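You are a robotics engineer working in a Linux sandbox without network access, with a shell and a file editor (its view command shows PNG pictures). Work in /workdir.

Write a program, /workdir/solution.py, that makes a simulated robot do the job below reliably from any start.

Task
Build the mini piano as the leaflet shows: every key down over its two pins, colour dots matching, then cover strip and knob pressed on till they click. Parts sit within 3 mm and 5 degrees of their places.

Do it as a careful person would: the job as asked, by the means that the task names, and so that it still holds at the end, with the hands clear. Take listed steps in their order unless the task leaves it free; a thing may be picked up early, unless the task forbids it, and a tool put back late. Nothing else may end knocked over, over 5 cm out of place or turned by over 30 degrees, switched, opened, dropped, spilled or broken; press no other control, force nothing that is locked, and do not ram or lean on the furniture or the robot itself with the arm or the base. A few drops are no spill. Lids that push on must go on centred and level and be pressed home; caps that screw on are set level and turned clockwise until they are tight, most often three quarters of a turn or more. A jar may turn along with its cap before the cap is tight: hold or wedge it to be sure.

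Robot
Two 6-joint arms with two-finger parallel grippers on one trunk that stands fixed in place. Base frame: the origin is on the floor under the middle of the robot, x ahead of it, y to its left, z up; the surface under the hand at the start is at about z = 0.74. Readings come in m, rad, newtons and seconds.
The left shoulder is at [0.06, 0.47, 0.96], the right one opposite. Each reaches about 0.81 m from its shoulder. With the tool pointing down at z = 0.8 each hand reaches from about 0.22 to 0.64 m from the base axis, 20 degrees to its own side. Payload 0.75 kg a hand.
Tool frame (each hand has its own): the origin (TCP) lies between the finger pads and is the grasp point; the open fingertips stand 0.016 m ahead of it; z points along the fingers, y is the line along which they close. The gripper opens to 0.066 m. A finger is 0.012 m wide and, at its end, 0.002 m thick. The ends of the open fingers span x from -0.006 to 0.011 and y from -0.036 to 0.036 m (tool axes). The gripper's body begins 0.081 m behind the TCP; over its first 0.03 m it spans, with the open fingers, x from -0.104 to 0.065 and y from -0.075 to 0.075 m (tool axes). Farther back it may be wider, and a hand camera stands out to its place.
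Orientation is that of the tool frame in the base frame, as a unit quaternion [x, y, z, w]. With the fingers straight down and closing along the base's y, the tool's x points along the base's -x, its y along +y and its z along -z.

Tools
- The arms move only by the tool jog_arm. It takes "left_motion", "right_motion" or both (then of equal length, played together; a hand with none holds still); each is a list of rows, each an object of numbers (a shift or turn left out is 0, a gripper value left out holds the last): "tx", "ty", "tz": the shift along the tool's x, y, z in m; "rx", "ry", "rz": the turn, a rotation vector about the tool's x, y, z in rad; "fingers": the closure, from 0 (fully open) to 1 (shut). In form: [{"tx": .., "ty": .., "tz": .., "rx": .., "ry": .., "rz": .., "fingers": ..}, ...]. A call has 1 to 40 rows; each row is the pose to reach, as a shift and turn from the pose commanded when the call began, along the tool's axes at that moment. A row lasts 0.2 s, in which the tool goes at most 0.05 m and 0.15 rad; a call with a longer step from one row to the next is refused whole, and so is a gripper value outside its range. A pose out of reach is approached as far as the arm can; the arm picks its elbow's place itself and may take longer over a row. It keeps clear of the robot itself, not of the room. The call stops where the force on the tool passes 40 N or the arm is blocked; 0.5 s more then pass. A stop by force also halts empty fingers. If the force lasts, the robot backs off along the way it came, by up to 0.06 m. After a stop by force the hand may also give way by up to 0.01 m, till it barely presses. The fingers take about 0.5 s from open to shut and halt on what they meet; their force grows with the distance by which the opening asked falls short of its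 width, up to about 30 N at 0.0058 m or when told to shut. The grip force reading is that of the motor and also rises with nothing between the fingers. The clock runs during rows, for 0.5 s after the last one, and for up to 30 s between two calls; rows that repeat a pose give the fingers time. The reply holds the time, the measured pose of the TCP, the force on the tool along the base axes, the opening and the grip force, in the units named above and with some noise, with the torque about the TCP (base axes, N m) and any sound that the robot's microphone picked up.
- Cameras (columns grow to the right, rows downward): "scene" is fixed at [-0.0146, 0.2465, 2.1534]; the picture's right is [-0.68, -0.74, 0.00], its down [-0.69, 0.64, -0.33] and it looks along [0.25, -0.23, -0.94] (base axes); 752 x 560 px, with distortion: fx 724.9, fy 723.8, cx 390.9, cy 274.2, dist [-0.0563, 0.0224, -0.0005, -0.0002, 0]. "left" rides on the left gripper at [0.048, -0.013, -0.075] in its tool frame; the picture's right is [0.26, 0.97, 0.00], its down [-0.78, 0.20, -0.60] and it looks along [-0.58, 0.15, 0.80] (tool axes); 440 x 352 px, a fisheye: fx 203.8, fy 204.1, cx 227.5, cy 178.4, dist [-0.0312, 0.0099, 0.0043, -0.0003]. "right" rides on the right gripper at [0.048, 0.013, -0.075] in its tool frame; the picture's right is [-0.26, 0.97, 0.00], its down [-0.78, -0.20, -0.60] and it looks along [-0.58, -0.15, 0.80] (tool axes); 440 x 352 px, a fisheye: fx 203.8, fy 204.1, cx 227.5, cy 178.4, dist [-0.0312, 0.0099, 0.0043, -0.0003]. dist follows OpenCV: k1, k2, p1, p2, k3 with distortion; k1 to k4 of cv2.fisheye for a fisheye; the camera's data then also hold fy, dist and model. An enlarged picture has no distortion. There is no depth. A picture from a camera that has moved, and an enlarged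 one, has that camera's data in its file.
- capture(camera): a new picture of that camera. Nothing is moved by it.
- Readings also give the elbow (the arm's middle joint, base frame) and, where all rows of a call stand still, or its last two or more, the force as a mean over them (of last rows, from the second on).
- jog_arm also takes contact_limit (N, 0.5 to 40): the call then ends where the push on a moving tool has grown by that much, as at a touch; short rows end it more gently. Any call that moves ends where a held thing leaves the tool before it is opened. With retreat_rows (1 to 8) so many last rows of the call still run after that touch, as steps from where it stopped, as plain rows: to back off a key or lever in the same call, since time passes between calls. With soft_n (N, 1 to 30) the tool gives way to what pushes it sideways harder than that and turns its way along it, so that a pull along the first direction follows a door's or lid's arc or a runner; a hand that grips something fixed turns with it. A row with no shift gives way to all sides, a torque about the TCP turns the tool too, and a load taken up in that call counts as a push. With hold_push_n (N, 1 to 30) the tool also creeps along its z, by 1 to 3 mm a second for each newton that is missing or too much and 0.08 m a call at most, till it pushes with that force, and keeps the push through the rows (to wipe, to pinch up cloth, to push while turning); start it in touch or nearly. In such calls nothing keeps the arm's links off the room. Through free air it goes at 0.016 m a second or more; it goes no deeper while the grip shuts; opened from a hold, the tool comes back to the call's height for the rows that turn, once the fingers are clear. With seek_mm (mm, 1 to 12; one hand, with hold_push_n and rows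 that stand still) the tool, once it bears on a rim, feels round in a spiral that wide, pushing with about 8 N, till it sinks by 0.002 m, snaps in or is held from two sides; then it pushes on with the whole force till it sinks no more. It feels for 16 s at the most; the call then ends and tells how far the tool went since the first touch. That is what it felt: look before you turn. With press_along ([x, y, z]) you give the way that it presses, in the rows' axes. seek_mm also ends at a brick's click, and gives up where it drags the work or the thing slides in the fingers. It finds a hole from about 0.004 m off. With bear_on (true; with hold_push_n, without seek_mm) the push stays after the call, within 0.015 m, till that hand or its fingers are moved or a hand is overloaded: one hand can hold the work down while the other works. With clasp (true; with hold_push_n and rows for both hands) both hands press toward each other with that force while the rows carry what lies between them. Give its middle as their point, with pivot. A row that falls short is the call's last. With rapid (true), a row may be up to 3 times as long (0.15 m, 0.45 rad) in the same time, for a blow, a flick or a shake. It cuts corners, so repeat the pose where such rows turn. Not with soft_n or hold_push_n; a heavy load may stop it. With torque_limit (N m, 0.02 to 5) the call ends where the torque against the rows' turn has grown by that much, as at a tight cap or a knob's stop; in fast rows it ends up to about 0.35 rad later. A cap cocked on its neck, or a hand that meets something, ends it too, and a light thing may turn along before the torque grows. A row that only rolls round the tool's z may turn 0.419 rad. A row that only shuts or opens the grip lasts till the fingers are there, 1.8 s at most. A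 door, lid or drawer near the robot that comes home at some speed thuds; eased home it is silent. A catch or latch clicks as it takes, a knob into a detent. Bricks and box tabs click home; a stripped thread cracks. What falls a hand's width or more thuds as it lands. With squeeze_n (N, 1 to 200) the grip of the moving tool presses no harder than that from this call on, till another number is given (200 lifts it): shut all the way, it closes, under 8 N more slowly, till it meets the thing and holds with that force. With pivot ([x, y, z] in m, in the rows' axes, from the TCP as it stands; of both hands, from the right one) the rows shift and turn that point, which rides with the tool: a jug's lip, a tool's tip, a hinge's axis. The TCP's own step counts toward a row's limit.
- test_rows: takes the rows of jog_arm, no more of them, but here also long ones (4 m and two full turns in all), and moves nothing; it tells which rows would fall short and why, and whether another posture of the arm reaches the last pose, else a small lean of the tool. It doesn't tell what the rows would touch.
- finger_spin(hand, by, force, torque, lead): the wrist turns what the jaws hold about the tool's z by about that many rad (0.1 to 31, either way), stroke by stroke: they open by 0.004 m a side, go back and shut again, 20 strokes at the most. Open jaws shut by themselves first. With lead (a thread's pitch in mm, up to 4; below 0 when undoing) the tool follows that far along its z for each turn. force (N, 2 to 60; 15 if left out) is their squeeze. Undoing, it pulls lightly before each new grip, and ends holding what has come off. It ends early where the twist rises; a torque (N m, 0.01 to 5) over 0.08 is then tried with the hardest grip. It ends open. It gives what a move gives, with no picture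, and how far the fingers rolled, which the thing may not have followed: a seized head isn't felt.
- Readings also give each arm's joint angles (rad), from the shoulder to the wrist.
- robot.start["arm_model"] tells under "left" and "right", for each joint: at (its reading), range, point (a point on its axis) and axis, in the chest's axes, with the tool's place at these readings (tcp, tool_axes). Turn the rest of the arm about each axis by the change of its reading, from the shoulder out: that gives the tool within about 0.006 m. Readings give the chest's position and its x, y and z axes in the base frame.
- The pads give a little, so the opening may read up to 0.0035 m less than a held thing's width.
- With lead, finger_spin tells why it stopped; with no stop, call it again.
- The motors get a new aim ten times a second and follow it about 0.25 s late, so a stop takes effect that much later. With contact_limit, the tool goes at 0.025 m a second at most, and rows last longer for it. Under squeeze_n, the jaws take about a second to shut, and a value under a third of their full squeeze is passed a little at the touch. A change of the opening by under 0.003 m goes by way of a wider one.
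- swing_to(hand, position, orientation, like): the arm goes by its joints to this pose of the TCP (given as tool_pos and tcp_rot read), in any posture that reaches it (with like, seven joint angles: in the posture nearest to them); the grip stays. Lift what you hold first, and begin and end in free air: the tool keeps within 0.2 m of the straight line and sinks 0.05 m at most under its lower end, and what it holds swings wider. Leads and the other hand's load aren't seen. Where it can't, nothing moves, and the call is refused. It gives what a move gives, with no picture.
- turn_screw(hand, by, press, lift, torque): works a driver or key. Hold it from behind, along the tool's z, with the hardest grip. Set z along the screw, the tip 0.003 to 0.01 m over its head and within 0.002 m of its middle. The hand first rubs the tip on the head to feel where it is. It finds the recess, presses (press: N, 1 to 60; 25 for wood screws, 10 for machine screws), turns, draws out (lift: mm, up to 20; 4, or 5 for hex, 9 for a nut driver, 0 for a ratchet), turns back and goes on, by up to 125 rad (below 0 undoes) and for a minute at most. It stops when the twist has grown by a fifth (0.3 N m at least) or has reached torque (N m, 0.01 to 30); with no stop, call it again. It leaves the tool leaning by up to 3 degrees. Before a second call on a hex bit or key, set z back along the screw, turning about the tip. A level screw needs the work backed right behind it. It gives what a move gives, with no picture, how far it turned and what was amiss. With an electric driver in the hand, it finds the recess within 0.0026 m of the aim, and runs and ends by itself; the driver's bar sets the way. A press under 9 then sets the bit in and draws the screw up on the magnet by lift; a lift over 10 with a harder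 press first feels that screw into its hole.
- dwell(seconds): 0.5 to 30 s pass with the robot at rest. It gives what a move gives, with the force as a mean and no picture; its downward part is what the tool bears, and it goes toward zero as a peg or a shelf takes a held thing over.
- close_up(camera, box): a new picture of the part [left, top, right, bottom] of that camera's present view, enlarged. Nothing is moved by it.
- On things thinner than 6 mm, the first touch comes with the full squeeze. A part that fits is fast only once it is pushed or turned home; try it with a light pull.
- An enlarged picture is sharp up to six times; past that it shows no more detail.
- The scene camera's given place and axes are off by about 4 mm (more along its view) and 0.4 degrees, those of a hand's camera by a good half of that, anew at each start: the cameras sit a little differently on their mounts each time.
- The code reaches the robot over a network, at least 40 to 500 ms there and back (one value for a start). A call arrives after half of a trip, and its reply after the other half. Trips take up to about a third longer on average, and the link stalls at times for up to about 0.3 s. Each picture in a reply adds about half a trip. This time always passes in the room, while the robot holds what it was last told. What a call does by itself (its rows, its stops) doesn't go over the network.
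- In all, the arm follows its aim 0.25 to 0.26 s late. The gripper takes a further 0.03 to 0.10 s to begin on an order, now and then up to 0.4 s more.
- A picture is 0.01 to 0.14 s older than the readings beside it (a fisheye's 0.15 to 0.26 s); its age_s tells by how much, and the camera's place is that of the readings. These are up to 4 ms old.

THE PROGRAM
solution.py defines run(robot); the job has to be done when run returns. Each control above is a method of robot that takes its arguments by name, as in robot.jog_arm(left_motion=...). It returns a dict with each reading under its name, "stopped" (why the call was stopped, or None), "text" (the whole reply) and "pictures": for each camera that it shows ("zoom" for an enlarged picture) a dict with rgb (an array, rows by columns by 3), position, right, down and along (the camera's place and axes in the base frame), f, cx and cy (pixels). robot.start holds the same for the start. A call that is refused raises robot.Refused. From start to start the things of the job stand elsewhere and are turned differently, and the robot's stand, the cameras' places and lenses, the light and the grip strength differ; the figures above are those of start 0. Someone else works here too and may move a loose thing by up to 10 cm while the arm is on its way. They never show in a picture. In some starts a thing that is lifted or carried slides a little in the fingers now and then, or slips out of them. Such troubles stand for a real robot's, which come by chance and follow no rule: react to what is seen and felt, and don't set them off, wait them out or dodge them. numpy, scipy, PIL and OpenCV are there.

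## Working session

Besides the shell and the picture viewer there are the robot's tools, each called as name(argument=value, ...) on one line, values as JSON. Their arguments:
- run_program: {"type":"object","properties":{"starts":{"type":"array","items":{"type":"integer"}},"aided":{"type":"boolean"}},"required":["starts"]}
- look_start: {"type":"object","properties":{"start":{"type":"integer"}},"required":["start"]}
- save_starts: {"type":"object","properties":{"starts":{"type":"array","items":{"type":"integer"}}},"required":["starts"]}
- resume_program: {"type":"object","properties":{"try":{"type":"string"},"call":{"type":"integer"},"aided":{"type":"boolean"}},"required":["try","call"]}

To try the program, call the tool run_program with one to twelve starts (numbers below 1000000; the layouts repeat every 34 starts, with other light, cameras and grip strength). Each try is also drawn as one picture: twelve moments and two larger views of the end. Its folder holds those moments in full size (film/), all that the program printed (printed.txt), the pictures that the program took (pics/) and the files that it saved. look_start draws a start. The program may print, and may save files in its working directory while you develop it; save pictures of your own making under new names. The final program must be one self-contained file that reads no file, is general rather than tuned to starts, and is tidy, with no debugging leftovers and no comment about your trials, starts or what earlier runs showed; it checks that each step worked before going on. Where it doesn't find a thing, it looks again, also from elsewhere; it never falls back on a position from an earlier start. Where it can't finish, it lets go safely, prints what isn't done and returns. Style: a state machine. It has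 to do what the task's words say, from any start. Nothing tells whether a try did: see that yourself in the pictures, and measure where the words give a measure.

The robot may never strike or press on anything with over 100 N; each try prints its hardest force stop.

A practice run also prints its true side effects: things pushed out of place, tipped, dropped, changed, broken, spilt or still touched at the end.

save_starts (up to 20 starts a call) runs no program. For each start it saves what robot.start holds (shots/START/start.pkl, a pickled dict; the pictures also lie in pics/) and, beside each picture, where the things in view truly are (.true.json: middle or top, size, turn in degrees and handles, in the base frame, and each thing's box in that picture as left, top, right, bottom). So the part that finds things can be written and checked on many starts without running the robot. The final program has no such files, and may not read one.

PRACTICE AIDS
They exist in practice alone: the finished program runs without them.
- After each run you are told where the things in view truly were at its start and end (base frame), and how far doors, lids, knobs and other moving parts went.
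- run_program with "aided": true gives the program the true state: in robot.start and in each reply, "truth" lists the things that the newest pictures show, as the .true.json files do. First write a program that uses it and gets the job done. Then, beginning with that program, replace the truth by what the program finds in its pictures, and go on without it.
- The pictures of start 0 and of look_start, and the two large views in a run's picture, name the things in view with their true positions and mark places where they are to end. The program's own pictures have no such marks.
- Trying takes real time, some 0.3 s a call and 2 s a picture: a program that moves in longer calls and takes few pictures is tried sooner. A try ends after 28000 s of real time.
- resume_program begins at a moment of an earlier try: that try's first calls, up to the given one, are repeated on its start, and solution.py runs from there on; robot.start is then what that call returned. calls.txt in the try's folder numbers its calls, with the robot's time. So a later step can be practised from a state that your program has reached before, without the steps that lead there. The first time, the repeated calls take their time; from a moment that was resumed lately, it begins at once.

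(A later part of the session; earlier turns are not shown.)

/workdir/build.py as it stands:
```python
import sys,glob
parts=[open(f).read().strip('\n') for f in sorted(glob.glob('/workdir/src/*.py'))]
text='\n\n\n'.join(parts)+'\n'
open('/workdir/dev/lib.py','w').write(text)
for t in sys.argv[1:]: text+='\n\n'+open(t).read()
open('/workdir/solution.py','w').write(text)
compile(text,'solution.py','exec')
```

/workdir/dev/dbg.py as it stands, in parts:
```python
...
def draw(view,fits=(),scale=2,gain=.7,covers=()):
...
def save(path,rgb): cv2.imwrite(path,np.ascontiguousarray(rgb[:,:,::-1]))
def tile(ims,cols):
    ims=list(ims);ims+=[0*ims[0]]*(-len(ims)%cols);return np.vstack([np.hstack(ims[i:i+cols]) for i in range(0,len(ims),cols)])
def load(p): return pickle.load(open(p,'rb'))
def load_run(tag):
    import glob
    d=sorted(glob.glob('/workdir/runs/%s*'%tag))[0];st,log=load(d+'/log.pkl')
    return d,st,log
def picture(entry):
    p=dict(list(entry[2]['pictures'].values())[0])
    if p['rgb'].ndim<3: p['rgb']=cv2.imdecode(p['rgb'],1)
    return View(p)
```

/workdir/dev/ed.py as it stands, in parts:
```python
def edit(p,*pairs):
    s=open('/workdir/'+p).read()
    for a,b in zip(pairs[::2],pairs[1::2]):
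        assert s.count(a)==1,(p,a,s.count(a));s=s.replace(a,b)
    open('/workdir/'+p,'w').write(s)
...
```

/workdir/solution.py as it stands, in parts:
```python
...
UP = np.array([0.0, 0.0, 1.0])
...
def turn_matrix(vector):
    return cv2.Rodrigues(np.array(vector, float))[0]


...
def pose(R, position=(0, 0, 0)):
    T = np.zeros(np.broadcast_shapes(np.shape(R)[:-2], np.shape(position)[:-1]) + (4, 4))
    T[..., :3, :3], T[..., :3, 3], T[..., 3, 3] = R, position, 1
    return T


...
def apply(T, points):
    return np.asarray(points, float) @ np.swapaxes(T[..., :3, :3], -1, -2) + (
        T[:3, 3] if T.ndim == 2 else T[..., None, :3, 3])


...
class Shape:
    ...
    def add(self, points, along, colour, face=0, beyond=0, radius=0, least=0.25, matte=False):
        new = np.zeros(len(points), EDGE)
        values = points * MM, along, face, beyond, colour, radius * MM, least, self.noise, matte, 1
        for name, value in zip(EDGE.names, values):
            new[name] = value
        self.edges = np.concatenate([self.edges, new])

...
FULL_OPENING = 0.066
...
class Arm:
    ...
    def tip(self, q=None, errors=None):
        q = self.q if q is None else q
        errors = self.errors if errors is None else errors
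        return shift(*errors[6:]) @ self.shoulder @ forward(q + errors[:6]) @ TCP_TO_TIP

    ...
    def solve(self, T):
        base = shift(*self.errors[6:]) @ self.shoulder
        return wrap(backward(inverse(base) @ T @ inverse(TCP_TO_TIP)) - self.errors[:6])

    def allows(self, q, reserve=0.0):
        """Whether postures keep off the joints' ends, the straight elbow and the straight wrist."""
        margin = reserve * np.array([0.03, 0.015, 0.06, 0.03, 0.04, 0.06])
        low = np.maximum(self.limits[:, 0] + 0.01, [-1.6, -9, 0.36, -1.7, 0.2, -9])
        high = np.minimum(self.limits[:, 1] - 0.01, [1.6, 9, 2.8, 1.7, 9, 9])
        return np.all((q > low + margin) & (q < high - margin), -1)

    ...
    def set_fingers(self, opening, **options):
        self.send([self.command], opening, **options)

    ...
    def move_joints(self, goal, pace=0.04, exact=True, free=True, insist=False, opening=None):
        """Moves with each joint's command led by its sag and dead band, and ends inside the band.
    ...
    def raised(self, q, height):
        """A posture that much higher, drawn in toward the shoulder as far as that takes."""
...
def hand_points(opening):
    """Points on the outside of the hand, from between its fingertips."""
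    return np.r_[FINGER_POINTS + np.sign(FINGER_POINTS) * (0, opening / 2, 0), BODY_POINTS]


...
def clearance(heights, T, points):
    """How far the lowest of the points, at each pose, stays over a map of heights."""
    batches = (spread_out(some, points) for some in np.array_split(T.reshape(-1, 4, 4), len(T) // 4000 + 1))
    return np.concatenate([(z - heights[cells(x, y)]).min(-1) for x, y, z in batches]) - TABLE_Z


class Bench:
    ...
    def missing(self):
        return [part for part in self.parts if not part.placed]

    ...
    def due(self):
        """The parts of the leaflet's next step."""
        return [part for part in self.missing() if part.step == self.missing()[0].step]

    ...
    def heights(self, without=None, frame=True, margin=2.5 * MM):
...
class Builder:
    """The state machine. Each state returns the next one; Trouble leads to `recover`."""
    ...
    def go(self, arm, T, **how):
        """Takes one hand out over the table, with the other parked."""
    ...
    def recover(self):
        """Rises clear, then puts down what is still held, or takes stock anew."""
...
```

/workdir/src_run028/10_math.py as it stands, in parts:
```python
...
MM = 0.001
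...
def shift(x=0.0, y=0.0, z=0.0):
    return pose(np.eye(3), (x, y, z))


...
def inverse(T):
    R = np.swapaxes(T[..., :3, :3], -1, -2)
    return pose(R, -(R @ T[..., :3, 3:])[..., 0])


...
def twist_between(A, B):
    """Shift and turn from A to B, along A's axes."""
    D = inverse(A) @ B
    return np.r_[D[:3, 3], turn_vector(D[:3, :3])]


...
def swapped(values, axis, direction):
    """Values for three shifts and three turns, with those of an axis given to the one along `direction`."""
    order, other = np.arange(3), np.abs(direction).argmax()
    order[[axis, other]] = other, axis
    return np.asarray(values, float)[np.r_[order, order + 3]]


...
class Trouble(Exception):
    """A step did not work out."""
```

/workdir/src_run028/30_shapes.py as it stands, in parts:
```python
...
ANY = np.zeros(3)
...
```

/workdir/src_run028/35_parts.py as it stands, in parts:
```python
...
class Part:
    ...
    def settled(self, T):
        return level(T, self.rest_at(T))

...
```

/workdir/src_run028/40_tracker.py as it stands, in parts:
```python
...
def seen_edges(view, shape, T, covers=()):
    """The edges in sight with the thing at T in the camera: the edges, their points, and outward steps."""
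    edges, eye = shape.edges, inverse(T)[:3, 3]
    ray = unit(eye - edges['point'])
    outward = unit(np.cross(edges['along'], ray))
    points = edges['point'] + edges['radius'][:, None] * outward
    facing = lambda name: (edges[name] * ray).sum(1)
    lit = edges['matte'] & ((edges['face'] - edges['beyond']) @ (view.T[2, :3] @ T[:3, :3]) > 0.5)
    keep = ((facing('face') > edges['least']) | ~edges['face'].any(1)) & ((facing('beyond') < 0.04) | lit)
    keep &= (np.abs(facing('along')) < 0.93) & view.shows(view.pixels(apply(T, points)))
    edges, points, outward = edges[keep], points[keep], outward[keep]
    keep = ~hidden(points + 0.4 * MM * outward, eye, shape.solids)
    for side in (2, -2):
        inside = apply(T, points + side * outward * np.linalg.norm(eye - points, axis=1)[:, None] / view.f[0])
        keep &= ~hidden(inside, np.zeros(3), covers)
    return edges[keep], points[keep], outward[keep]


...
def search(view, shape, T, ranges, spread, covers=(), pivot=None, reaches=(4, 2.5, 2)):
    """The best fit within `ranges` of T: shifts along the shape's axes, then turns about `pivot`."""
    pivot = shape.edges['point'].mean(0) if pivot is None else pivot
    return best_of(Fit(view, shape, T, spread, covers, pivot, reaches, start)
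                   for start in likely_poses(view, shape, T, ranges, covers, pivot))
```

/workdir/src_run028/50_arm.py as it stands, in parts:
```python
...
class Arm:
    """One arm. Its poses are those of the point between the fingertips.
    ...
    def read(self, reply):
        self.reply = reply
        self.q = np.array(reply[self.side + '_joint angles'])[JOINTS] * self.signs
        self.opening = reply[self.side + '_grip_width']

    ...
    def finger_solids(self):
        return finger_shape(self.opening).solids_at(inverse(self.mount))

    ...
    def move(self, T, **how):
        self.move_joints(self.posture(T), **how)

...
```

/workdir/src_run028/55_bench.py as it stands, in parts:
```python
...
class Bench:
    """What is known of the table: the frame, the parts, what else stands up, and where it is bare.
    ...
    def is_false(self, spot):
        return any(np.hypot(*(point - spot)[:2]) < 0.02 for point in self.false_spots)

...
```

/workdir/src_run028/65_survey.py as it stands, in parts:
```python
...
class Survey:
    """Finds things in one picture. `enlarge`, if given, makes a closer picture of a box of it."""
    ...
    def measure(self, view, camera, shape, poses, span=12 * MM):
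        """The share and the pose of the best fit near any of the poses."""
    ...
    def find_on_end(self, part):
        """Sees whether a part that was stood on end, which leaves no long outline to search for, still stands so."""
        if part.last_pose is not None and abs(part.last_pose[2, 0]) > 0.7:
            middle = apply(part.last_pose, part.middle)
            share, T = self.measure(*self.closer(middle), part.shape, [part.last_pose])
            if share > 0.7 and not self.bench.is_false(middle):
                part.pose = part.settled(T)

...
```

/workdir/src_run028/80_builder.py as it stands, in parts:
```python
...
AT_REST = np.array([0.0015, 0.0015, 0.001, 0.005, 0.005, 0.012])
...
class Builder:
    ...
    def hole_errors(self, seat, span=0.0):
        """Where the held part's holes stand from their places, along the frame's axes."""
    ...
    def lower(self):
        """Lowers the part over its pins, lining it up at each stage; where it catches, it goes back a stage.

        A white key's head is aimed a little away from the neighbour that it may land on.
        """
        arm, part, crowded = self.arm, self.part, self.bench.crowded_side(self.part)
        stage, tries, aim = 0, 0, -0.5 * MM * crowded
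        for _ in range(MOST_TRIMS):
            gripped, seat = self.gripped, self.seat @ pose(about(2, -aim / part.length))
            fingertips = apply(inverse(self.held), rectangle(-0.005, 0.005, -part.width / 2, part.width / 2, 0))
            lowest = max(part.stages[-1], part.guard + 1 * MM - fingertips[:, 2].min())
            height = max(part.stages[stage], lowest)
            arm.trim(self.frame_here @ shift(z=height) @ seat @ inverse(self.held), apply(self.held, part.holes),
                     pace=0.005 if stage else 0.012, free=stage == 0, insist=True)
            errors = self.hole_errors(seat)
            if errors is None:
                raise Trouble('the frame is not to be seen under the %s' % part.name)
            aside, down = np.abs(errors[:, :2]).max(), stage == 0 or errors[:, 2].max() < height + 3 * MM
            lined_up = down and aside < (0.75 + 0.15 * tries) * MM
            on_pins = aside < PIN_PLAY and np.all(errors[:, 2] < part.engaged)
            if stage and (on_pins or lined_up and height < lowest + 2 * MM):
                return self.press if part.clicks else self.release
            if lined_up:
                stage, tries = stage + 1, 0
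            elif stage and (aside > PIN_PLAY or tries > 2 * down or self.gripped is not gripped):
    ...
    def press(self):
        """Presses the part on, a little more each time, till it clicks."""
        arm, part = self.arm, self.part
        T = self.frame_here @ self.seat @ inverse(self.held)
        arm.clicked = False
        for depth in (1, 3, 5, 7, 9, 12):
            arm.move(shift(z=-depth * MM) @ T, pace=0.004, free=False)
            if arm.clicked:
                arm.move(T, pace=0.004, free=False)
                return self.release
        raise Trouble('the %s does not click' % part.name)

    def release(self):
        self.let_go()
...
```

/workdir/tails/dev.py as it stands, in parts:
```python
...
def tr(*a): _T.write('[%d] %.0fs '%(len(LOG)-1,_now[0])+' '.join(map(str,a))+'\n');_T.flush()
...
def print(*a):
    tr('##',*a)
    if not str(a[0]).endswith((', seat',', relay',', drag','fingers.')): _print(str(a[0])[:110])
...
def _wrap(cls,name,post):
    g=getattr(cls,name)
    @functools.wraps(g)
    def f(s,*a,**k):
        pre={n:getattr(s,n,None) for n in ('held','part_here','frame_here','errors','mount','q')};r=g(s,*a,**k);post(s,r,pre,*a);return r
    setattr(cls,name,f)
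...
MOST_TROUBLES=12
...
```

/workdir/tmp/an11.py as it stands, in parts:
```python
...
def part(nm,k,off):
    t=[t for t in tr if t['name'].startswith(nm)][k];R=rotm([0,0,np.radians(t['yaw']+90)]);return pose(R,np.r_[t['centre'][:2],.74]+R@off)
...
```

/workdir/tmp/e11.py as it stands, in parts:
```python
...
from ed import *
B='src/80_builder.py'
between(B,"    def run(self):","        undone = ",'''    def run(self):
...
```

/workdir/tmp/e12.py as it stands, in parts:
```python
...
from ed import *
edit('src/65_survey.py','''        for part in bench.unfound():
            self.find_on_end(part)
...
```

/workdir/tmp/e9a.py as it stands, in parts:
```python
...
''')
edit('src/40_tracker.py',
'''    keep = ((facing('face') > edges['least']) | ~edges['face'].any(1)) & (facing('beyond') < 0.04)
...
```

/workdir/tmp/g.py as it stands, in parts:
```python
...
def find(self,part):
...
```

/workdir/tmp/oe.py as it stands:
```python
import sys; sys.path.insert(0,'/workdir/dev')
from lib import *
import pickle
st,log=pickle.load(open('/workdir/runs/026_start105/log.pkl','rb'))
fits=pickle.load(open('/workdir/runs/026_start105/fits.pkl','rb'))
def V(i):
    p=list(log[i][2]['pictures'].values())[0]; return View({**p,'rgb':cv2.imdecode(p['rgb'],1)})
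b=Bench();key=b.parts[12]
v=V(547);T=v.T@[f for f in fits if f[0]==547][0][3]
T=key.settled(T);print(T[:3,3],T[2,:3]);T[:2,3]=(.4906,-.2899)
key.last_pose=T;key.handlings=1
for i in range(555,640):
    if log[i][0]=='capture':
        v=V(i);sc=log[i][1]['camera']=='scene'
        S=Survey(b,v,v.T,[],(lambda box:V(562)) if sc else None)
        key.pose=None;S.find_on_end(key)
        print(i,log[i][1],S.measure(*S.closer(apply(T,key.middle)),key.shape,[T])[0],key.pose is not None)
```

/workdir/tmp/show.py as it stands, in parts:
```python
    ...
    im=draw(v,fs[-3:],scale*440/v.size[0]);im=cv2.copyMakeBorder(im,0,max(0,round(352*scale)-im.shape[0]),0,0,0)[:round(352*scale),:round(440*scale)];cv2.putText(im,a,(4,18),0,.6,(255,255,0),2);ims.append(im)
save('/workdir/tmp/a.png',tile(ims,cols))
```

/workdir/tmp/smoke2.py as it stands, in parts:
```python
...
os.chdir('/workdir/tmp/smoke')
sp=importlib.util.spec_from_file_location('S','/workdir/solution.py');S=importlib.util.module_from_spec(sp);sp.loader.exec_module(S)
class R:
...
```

```bash
cd /workdir; cat > tmp/e13.py <<'EOF'
import sys; sys.path.insert(0,'/workdir/dev')
from ed import *
edit('src/40_tracker.py','''    """The edges in sight with the thing at T in the camera: the edges, their points, and outward steps."""
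    edges, eye = shape.edges, inverse(T)[:3, 3]
''','''    """The edges in sight with the thing at T in the camera: the edges, their points, and outward steps.

    A matte thing on end shows its unlit sides, which may be darker than the ground.
    """
    edges, eye, up = shape.edges, inverse(T)[:3, 3], view.T[2, :3] @ T[:3, :3]
''',"(view.T[2, :3] @ T[:3, :3]) > 0.5)","up > 0.5)",
'''    edges, points, outward = edges[keep], points[keep], outward[keep]
    keep = ~hidden''','''    edges, points, outward = edges[keep], points[keep], outward[keep]
    edges['colour'][edges['matte'] & (abs(up[0]) > 0.7)] = ANY
    keep = ~hidden''')
B='src/80_builder.py'
edit(B,'''        arm.clicked = False
        for depth in (1, 3, 5, 7, 9, 12):
            arm.move(shift(z=-depth * MM) @ T, pace=0.004, free=False)
            if arm.clicked:
                arm.move(T, pace=0.004, free=False)
                return self.release
        raise Trouble('the %s does not click' % part.name)
''','''        for depth in (1, 3, 5, 7, 9, 12):
            if not arm.clicked:
                arm.move(shift(z=-depth * MM) @ T, pace=0.004, free=False)
        if not arm.clicked:
            raise Trouble('the %s does not click' % part.name)
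        arm.move(T, pace=0.004, free=False)
        return self.release
''','''        stage, tries, aim = 0, 0, -0.5 * MM * crowded
''','''        stage, tries, aim, arm.clicked = 0, 0, -0.5 * MM * crowded, False
''','''            errors = self.hole_errors(seat)
            if errors is None:
''','''            if arm.clicked and part.clicks:
                return self.press
            errors = self.hole_errors(seat)
            if errors is None:
''')
EOF
python3 tmp/e13.py; python3 build.py tails/dev.py; cat > tmp/oe2.py <<'EOF'
import sys; sys.path.insert(0,'/workdir/dev')
from dbg import *
d,st,log=load_run('028_start184');F=load(d+'/fits.pkl')
b=Bench();key=b.parts[8];ims=[]
arm=Arm(type('r',(),dict(start=st)),'left')
for i,k in((455,0),(461,0)):
    v=picture(log[i]);T=[f for f in F if f[0]==i][k][3];arm.read(log[i-1][2])
    if i==461: T=T@shift(.0008,.0147,.0037)
    r=0.012*swapped((1,1,.4,0,0,7),2,(v.T@T)[2,:3])*(i==461)
    f=search(v,key.shape,T,r,swapped(AT_REST,2,(v.T@T)[2,:3])+r/2,arm.finger_solids());print(i,f.share,twist_between(T,f.T)*1e3);ims.append(draw(v,[f],1.5))
v=picture(log[472]);T=key.settled(v.T@[f for f in F if f[0]==472][0][3]);T[:2,3]=(.2876,.1624)
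S=Survey(b,v,v.T,[],lambda box:v)
print(S.measure(v,v.T,key.shape,[T]))
print([round(S.measure(v,v.T,key.shape,[shift(x,y)@T])[0],2) for x in(-.05,0,.05,.1) for y in(-.1,-.05,.05,.1)])
save('/workdir/tmp/a.png',tile(ims,2))
EOF
OMP_NUM_THREADS=1 python3 tmp/oe2.py; OMP_NUM_THREADS=1 python3 tmp/oe.py | head -3
```

```text
455 0.5882352941176471 [-0.8  0.1  1.   2.4  0.2  0.6]
461 0.9433962264150944 [ -0.3  -0.1   2.6 101.9  -0.4   1.8]
(np.float64(0.6632653061224489), array([[-0. ,  0.5,  0.9,  0.3],
       [ 0. , -0.9,  0.5,  0.2],
       [ 1. ,  0. ,  0. ,  0.9],
       [ 0. ,  0. ,  0. ,  1. ]]))
[np.float64(0.04), np.float64(0.08), np.float64(0.12), np.float64(0.24), np.float64(0.04), np.float64(0.14), np.float64(0.2), np.float64(0.22), np.float64(0.02), np.float64(0.0), np.float64(0.11), np.float64(0.11), np.float64(0.03), np.float64(0.0), np.float64(0.0), np.float64(0.03)]
[ 0.48469801 -0.29670158  0.863     ] [1.000000e+00 0.000000e+00 6.123234e-17]
556 {'camera': 'scene'} 0.9387755102040817 True
567 {'camera': 'scene'} 0.9387755102040817 True
```

```bash
cd /workdir; python3 - <<'EOF'
import sys; sys.path.insert(0,'/workdir/dev')
from ed import *
edit('src/65_survey.py','share > 0.7 and not self.bench.is_false(middle)','share > 0.55 and not self.bench.is_false(middle)')
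EOF
for f in runs/0{19,20,21,23,27,28}_start*/trace.txt; do python3 - $f <<'EOF'
import sys,re
L=open(sys.argv[1]).read().split('\n');n=0
for i,l in enumerate(L):
    m=re.search(r'## (.*): (left|right) arm, (\w+)',l)
    if m: part=m.group(1);last=re.sub(r'\s+',' ',L[i+1][L[i+1].find('grip'):]);way=m.group(3);n+=1
    if 'left the tool' in l and '!!' in l:
        nx=[j for j in range(i,len(L)) if '## '+part+': ' in L[j]][:1]
        print(sys.argv[1][5:17],n,part,way,re.findall(r'in (\w+):',L[i+1]),last[:75],'=>',[re.sub(r'\s+',' ',L[j][-5:]+L[j+1][L[j+1].find('grip'):])[:80] for j in nx])
EOF
done; cat tails/inject.py
```

```text
019_start10/ 20 purple key seat ['grasp'] grip [-94. 5. 9.6] z [-1.2 -0. -9.9] x 1.0 src [288.8 -66.2] goal [ 473. -1 => [' seatgrip [-94. 5. 9.6] z [-1.2 -0. -9.9] x 1.0 src [287.3 -59.9] goal [ 473. -1']
020_start34/ 18 cover strip seat ['grasp'] grip [0. 0. 9.5] z [ 0. -0. -10.] x 1.0 src [ 507.4 -216.5] goal [ 426.7 -1 => [' seatgrip [0. 0. 9.5] z [ 0. 0. -10.] x -1.0 src [ 526.5 -216. ] goal [ 426.7 -1']
023_start87/ 17 green key seat ['line_up'] grip [-94. -5. 10.5] z [ 2.8 0. -9.6] x -1.0 src [352.3 177.7] goal [524.7  => ['relaygrip [-42. 0. 4.6] z [-1.2 -0. -9.9] x 1.0 src [329.5 97.3] goal [391.5 124']
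023_start87/ 18 green key relay ['grasp'] grip [-42. 0. 4.6] z [-1.2 -0. -9.9] x 1.0 src [329.5 97.3] goal [391.5 124 => ['relaygrip [-42. 0. 4.6] z [-1.2 0. -9.9] x -1.0 src [326.5 102.6] goal [391.5 12']
023_start96/ 14 teal key seat ['grasp'] grip [-94. -1.7 9.6] z [-1.2 -0. -9.9] x 1.0 src [ 372.8 -544.3] goal [ 472 => [' seatgrip [-94. -1.7 9.6] z [ 1.2 0. -9.9] x -1.0 src [ 397.7 -532.6] goal [ 472']
023_start96/ 15 teal key seat ['line_up'] grip [-94. -1.7 9.6] z [ 1.2 0. -9.9] x -1.0 src [ 397.7 -532.6] goal [ 472 => []
027_start139 20 purple key seat ['grasp'] grip [-94. 5. 10.5] z [ 2.8 -0. -9.6] x 1.0 src [390.1 172.7] goal [ 521.5  => [' seatgrip [-94. 5. 10.5] z [ 2.8 0. -9.6] x -1.0 src [385.1 165.8] goal [ 521.5 ']
027_start139 21 purple key seat ['grasp'] grip [-94. 5. 10.5] z [ 2.8 0. -9.6] x -1.0 src [385.1 165.8] goal [ 521.5  => [' seatgrip [-94. 5. 9.6] z [ 1.2 -0. -9.9] x 1.0 src [376. 161.5] goal [ 521.5 -1']
027_start142 10 orange key seat ['grasp'] grip [-94. 0. 9.6] z [-1.2 -0. -9.9] x 1.0 src [ 469.8 -584.7] goal [ 523.  => [' seatgrip [-94. 0. 9.6] z [ 1.2 0. -9.9] x -1.0 src [ 470.2 -569.5] goal [ 523. ']
028_start175 17 green key seat ['grasp'] grip [-94. -5. 9.6] z [ 1.2 0. -9.9] x -1.0 src [334. 140.8] goal [ 519.1 - => [' seatgrip [-94. -5. 9.6] z [ 1.2 -0. -9.9] x 1.0 src [338.7 131.6] goal [ 519.1 ']
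028_start184 17 green key seat ['grasp'] grip [-94. -5. 10.5] z [ 2.8 0. -9.6] x -1.0 src [286.1 203.9] goal [ 476.6 => ['relaygrip [-18. -0. 7.6] z [-5.2 -0. 8.5] x -1.0 src [292.6 184. ] goal [287.6 1']
_rng=[None];_seen=set()
_lu=Builder.line_up
@functools.wraps(_lu)
def line_up(s):
    a,p,b=s.arm,s.part,s.bench
    if _rng[0] is None: _rng[0]=np.random.default_rng(int(abs(s.robot.start['pictures']['scene']['f'])*1000))
    r=_rng[0]
    if id(p) not in _seen:
        _seen.add(id(p))
        if r.random()<(.75 if p.step in (3,4) else .45):
            far=r.random()<.6
            for k in range(20):
                G=shift(*r.uniform(-1,1,2)*(.03,.06)*far,HOVER+r.uniform(0,.02)*far)@s.plan.goal@inverse(s.held)@pose(about(2,r.uniform(-.8,.8)*far))
                if a.allows(a.solve(G),1): break
            s.go(a,G);T=inverse(b.frame)@a.tip()@s.held
            a.set_fingers(a.opening+.004);s.robot.dwell(seconds=.5);a.set_fingers(0);a.look()
            tr('@@ drop',p.name,T[:3,3]*1e3,'%.2f'%yaw_of(T));s.troubles-=1
            return s.recover
    return _lu(s)
Builder.line_up=line_up
_wrap(Survey,'find_on_piano',lambda s,e,p,part:tr(' on piano',None if part.pose is None else ((inverse(s.bench.frame)@part.pose)[:3,3]*1e3,part.pose[2,:3],yaw_of(part.pose))))
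_wrap(Builder,'inspect',lambda s,e,p:tr(' inspected',s.part.placed,None if s.part.pose is None else ((inverse(s.bench.frame)@s.part.pose)[:3,3]*1e3,s.part.pose[2,:3]*10)))
_looks=Builder.looks
def looks(s):
    g=_looks(s)
    return islice(g,2) if _seen else g
Builder.looks=looks
MOST_SURVEYS=1;MOST_TROUBLES=6
_fi=Builder.finish
@functools.wraps(_fi)
def finish(s):
    if s.bench.missing() and s.held is None:
        a=s.arms[0];T,c=viewpoints(s.bench,a,apply(s.bench.frame,FRAME_MIDDLE),.2);s.go(a,T[c.argmin()]);a.look();tr('@@ cam',a.camera().ravel().tolist())
    tr('@@ placed',[int(p.placed) for p in s.bench.parts])
    return _fi(s)
Builder.finish=finish
SNAP=[]
_fop=Survey.find_on_piano
def fop(s,part):
    SNAP.append((s.view.index,len(LOG),s.bench.frame,[p.placed for p in s.bench.parts],s.bench.parts.index(part)));pickle.dump(SNAP,open('snap.pkl','wb'));return _fop(s,part)
Survey.find_on_piano=fop
```

```bash
cd /workdir; cat tails/topple.py; grep -c . runs/024*/trace.txt; grep -h "@@\|Not fitted\|is built" runs/024*/trace.txt | cut -c1-100 | head -30
```

```text
_x=float(np.sum(np.array(0)))
JOBS=None;PHASE=['topple'];DONE=[]
_np=next_plan
def _topple_plans(bench,arms,part,rest):
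    g=part.turning_grips;some=lambda r:g[from_above(r@g['tip'],part.top_at(r))]
    nxt=some(part.rests[0] if part.step in (0,4) else part.rests[4])
    P=cheapest(relay_plans(arms,Relay(bench,arms,part,rest=rest,next_grips=nxt),some(rest)))
    return P or cheapest(relay_plans(arms,Relay(bench,arms,part,rest=part.rests[4],next_grips=some(rest)),some(part.rests[4])))
def next_plan(bench,arms,parts):
    if PHASE[0]=='topple': return _topple_plans(bench,arms,parts[0],parts[0].rests[JOBS[0][1]])
    return _np(bench,arms,parts)
_ch=Builder.choose
def choose(s):
    global JOBS
    b=s.bench
    if JOBS is None:
        near=lambda ps:sorted([p for p in ps if p.pose is not None],key=lambda p:np.linalg.norm(apply(p.pose,p.middle)[:2]-(.42,-.3)))
        w,k=near(b.parts[5:13]),near(b.parts[:5]);JOBS=[(k[0],1),(w[0],2),(b.parts[14],4),(w[1],1),(k[1],3),(w[2],3)]
    while JOBS:
        p,r=JOBS[0];k=None if p.pose is None else int(np.argmax(p.rests[:,2,:3]@p.pose[2,:3]))
        tr('@@',p.name,PHASE,'rest',k,'want',r,'h',p.handlings)
        if PHASE[0]=='topple' and (k==r or r==4 and p.step==4 and k in (1,3)):
            PHASE[0]='right';p.pose=None;p.handlings=1;return s.survey
        if PHASE[0]=='right' and k==0 or p.handlings>5 or s.vain_surveys>1:
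            _print('%s rest %d %s -> %s in %d'%(p.name,r,PHASE[0],k,p.handlings-1));JOBS.pop(0);PHASE[0]='topple';s.vain_surveys=0;continue
        b.due=lambda:[p]
        return _ch(s)
    return s.finish
Builder.choose=choose
MOST_TROUBLES=10
runs/024_start12/trace.txt:28
runs/024_start25/trace.txt:443
runs/024_start4/trace.txt:28
runs/024_start8/trace.txt:108
[30] 10s @@ black key ['topple'] rest 0 want 1 h 0
[41] 51s @@ black key ['topple'] rest 0 want 1 h 0
[51] 114s @@ black key ['topple'] rest 0 want 1 h 0
[68] 175s @@ black key ['topple'] rest 4 want 1 h 1
[88] 226s @@ black key ['topple'] rest 1 want 1 h 2
[94] 233s @@ black key ['right'] rest 0 want 1 h 1
[94] 233s @@ orange key ['topple'] rest 0 want 2 h 0
[112] 308s @@ orange key ['topple'] rest 4 want 2 h 1
[131] 350s @@ orange key ['topple'] rest 2 want 2 h 2
[141] 357s @@ orange key ['right'] rest 2 want 2 h 1
[158] 406s @@ orange key ['right'] rest 4 want 2 h 2
[179] 455s @@ orange key ['right'] rest 0 want 2 h 3
[179] 455s @@ knob ['topple'] rest 0 want 4 h 0
[197] 492s @@ knob ['topple'] rest 4 want 4 h 1
[204] 500s @@ knob ['right'] rest 4 want 4 h 1
[224] 548s @@ knob ['right'] rest 0 want 4 h 2
[224] 548s @@ teal key ['topple'] rest 0 want 1 h 0
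[230] 588s @@ teal key ['topple'] rest 0 want 1 h 0
[231] 588s @@ teal key ['topple'] rest 0 want 1 h 0
[232] 588s @@ teal key ['topple'] rest 0 want 1 h 0
[233] 588s @@ teal key ['topple'] rest 0 want 1 h 0
[234] 588s @@ teal key ['topple'] rest 0 want 1 h 0
[235] 588s @@ teal key ['topple'] rest 0 want 1 h 0
[236] 588s @@ teal key ['topple'] rest 0 want 1 h 0
[237] 588s @@ teal key ['topple'] rest 0 want 1 h 0
[238] 588s @@ teal key ['topple'] rest 0 want 1 h 0
[238] 588s ## Not fitted: black key, black key, black key, black key, black key, red key, orange key
[30] 51s @@ black key ['topple'] rest 0 want 1 h 0
[34] 40s @@ black key ['topple'] rest 0 want 1 h 0
[39] 80s @@ black key ['topple'] rest 0 want 1 h 0
```

```bash
cd /workdir; cat > tails/spill.py <<'EOF'
_rng=[None];_seen=set()
_gr=Builder.grasp
@functools.wraps(_gr)
def grasp(s):
    nxt=_gr(s);a,p,b=s.arm,s.part,s.bench
    if _rng[0] is None: _rng[0]=np.random.default_rng(int(abs(s.robot.start['pictures']['scene']['f'])*1000))
    r=_rng[0]
    if id(p) not in _seen and r.random()<{0:.12,3:.5,4:.3}.get(p.step,.4):
        _seen.add(id(p));H=b.heights(p,margin=.012);T0=a.tip();P=T0@s.held
        for k in range(200):
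            w=P[:3,0]*r.choice([-1,1])*r.uniform(.5,1.25)*(.5 if p.step==3 else 1)+P[:3,1]*r.uniform(-.2,.6)*(.3 if p.step==3 else 1)
            G=T0.copy();G[:3,:3]=turn_matrix(w)@T0[:3,:3];G[2,3]+=r.uniform(0,.03)
            if a.allows(a.solve(G),2) and np.abs(a.solve(G)-a.q).max()<1.8 and G[0,3]>.26 and clearance(H,G[None],np.r_[hand_points(FULL_OPENING),apply(s.held,p.corners)])[0]>.012: break
        else: return nxt
        s.go(a,G);a.set_fingers(FULL_OPENING);s.robot.dwell(seconds=.5)
        a.move_joints(a.raised(a.solve(T0),.03),exact=False);a.set_fingers(0)
        tr('@@ drop',p.name,w*10,'w %.1f'%(a.opening*1e3));p.dropped=_now[0]
        s.plan.part.distrust=lambda tip:None
        r=s.recover();del s.plan.part.distrust
        return r
    return nxt
Builder.grasp=grasp
_wrap(Builder,'inspect',lambda s,e,p:tr('@@ inspected',s.part.name,s.part.placed,None if s.part.pose is None else (apply(s.part.pose,s.part.middle)*1e3,s.part.pose[2,:3]*10)))
_fi=Builder.finish
@functools.wraps(_fi)
def finish(s):
    if s.bench.missing() and s.held is None and s.troubles<MOST_TROUBLES:
        for p in s.bench.due():
            print('GAVE UP '+p.name);s.bench.parts.remove(p)
        s.vain_surveys=0
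        return s.choose
    return _fi(s)
Builder.finish=finish
MOST_SURVEYS=2;MOST_TROUBLES=20
EOF
python3 build.py tails/dev.py tails/spill.py; export OMP_NUM_THREADS=1; sed 's/{0:.12/{0:1/' solution.py > tmp/sol_t.py; sed 's#/workdir/solution.py#/workdir/tmp/sol_t.py#' tmp/smoke.py > tmp/smoke_t.py; python3 tmp/smoke_t.py 019_start4 120 | tail -3; grep -A8 CRASH tmp/smoke/trace.txt | head -20; grep "@@" tmp/smoke/trace.txt; python3 tmp/smoke2.py lower press 2>&1 | tail -4
```

```text
smoke done
True lower Trouble the black key does not go over its pins
True press Trouble the black key does not click
False lower Trouble the black key is not to be seen in the fingers
False press Trouble the black key does not click
```

```bash
cd /workdir; cat tmp/smoke2.py; grep -E "##|->" tmp/smoke/trace.txt | grep -v cal | cut -c1-100 | head -12
```

```text
# calls every state once on replayed replies, with fits forced good or bad; only looks for crashes
import sys,os,pickle,glob,importlib.util,numpy as np,cv2,traceback
d=sorted(glob.glob('/workdir/runs/019_start4'))[0];st,log=pickle.load(open(d+'/log.pkl','rb'))
os.chdir('/workdir/tmp/smoke')
sp=importlib.util.spec_from_file_location('S','/workdir/solution.py');S=importlib.util.module_from_spec(sp);sp.loader.exec_module(S)
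class R:
    class Refused(Exception): pass
    start=st;i=0
    def __getattr__(s,name):
        def f(**k):
            key=lambda n,k:(n,k.get('camera'),k.get('hand'),'left_motion' in k)
            order=list(range(s.i,len(log)))+list(range(s.i))
            j=next((j for j in order if key(log[j][0],log[j][1])==key(name,k)),s.i)
            r=dict(log[j][2])
            if r.get('pictures'): r['pictures']={c:{**p,'rgb':cv2.imdecode(p['rgb'],1)} for c,p in r['pictures'].items()}
            return r
        return f
S.MOST_MISS=9
r=R();B=S.Builder(r)
for e in log:
    if e[0]=='capture': break
    [a.read(e[2]) for a in B.arms]
B.scene_survey().find_frame() or sys.exit('no frame');B.scene_survey().find_parts()
for a in B.arms: a.calibrated=True
S.Arm.posture=lambda s,T:s.solve(T) if s.allows(s.solve(T)) else s.q+.01
F=S.Fit.__init__;keep=[p.pose for p in B.bench.parts];FR=B.bench.frame
for good in (True,False):
  def init(s,*a,**k):
    F(s,*a,**k);s.share=.9 if good else .1
  S.Fit.__init__=init
  for name in sys.argv[1:]:
    r.i=66
    P=B.bench.parts[0];P.placed=False;P.handlings=0;[setattr(p,'pose',k) for p,k in zip(B.bench.parts,keep)];B.bench.frame=FR;B.part=None
    B.choose();B.arm=B.plan.arm;B.out=[B.arm];B.arm.read(log[66][2] if 'right_joint angles' in log[66][2] else log[67][2])
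    B.taken=B.arm.q;B.held=B.gripped=S.inverse(B.plan.grip);B.part_here=B.part.pose;B.frame_here=B.bench.frame;B.seat=B.part.seat
    B.fallen=[B.part] if name=='inspect' else []
    try: x=getattr(B,name)();print(good,name,'->',x and x.__name__)
    except S.Trouble as e: print(good,name,'Trouble',e)
    except Exception: traceback.print_exc()
[-1] 0s ## black key: right arm, seat
[-1] 0s -> approach cost 0.1 grip [-45.    0.    9.6] z [ 1.2 -0.  -9.9] x 1.0 src [ 417. -302.] goa
[-1] 0s ## The black key has slid in the fingers.
[-1] 0s ## black key: right arm, seat
[-1] 0s -> approach cost 0.1 grip [-45.    0.    9.6] z [ 1.2 -0.  -9.9] x 1.0 src [ 417. -302.] goa
[-1] 0s ## black key: right arm, seat
[-1] 0s -> approach cost 0.1 grip [-45.    0.    9.6] z [ 1.2 -0.  -9.9] x 1.0 src [ 417. -302.] goa
[-1] 0s ## black key: right arm, seat
[-1] 0s -> approach cost 0.1 grip [-45.    0.    9.6] z [ 1.2 -0.  -9.9] x 1.0 src [ 417. -302.] goa
```

```bash
cd /workdir; export OMP_NUM_THREADS=1; python3 tmp/smoke_t.py 028_start181 90 | tail -3; grep -A8 CRASH tmp/smoke/trace.txt | head -20; grep -E "@@|##|->" tmp/smoke/trace.txt | grep -v cal | cut -c1-100 | head -20
```

```text
Trouble in grasp: 
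smoke done
[60] 52s -> choose
[70] 86s -> choose
[70] 86s ## black key: right arm, seat
[70] 86s -> approach cost 0.3 grip [-45.    0.   10.5] z [ 2.8 -0.  -9.6] x 1.0 src [555.2 -57.3] go
[73] 97s -> grasp
[80] 105s -> line_up
[83] 114s ## Trouble in grasp: 
[84] 116s -> set_down
```

```bash
cd /workdir; sed -i 's/s.robot.dwell(seconds=.5)/a.set_fingers(FULL_OPENING)/' tails/spill.py; python3 build.py tails/dev.py tails/spill.py; export OMP_NUM_THREADS=1; sed 's/{0:.12/{0:1/' solution.py > tmp/sol_t.py; python3 tmp/smoke_t.py 028_start181 95 | tail -3; grep -A8 CRASH tmp/smoke/trace.txt | head -20; grep -E "@@|##|->" tmp/smoke/trace.txt | grep -v cal | cut -c1-100 | tail -4
```

```text
smoke done
[73] 97s -> grasp
[80] 105s -> line_up
[86] 120s @@ drop black key [6.1 3.  0. ] w 11.8
[87] 123s -> set_down
```

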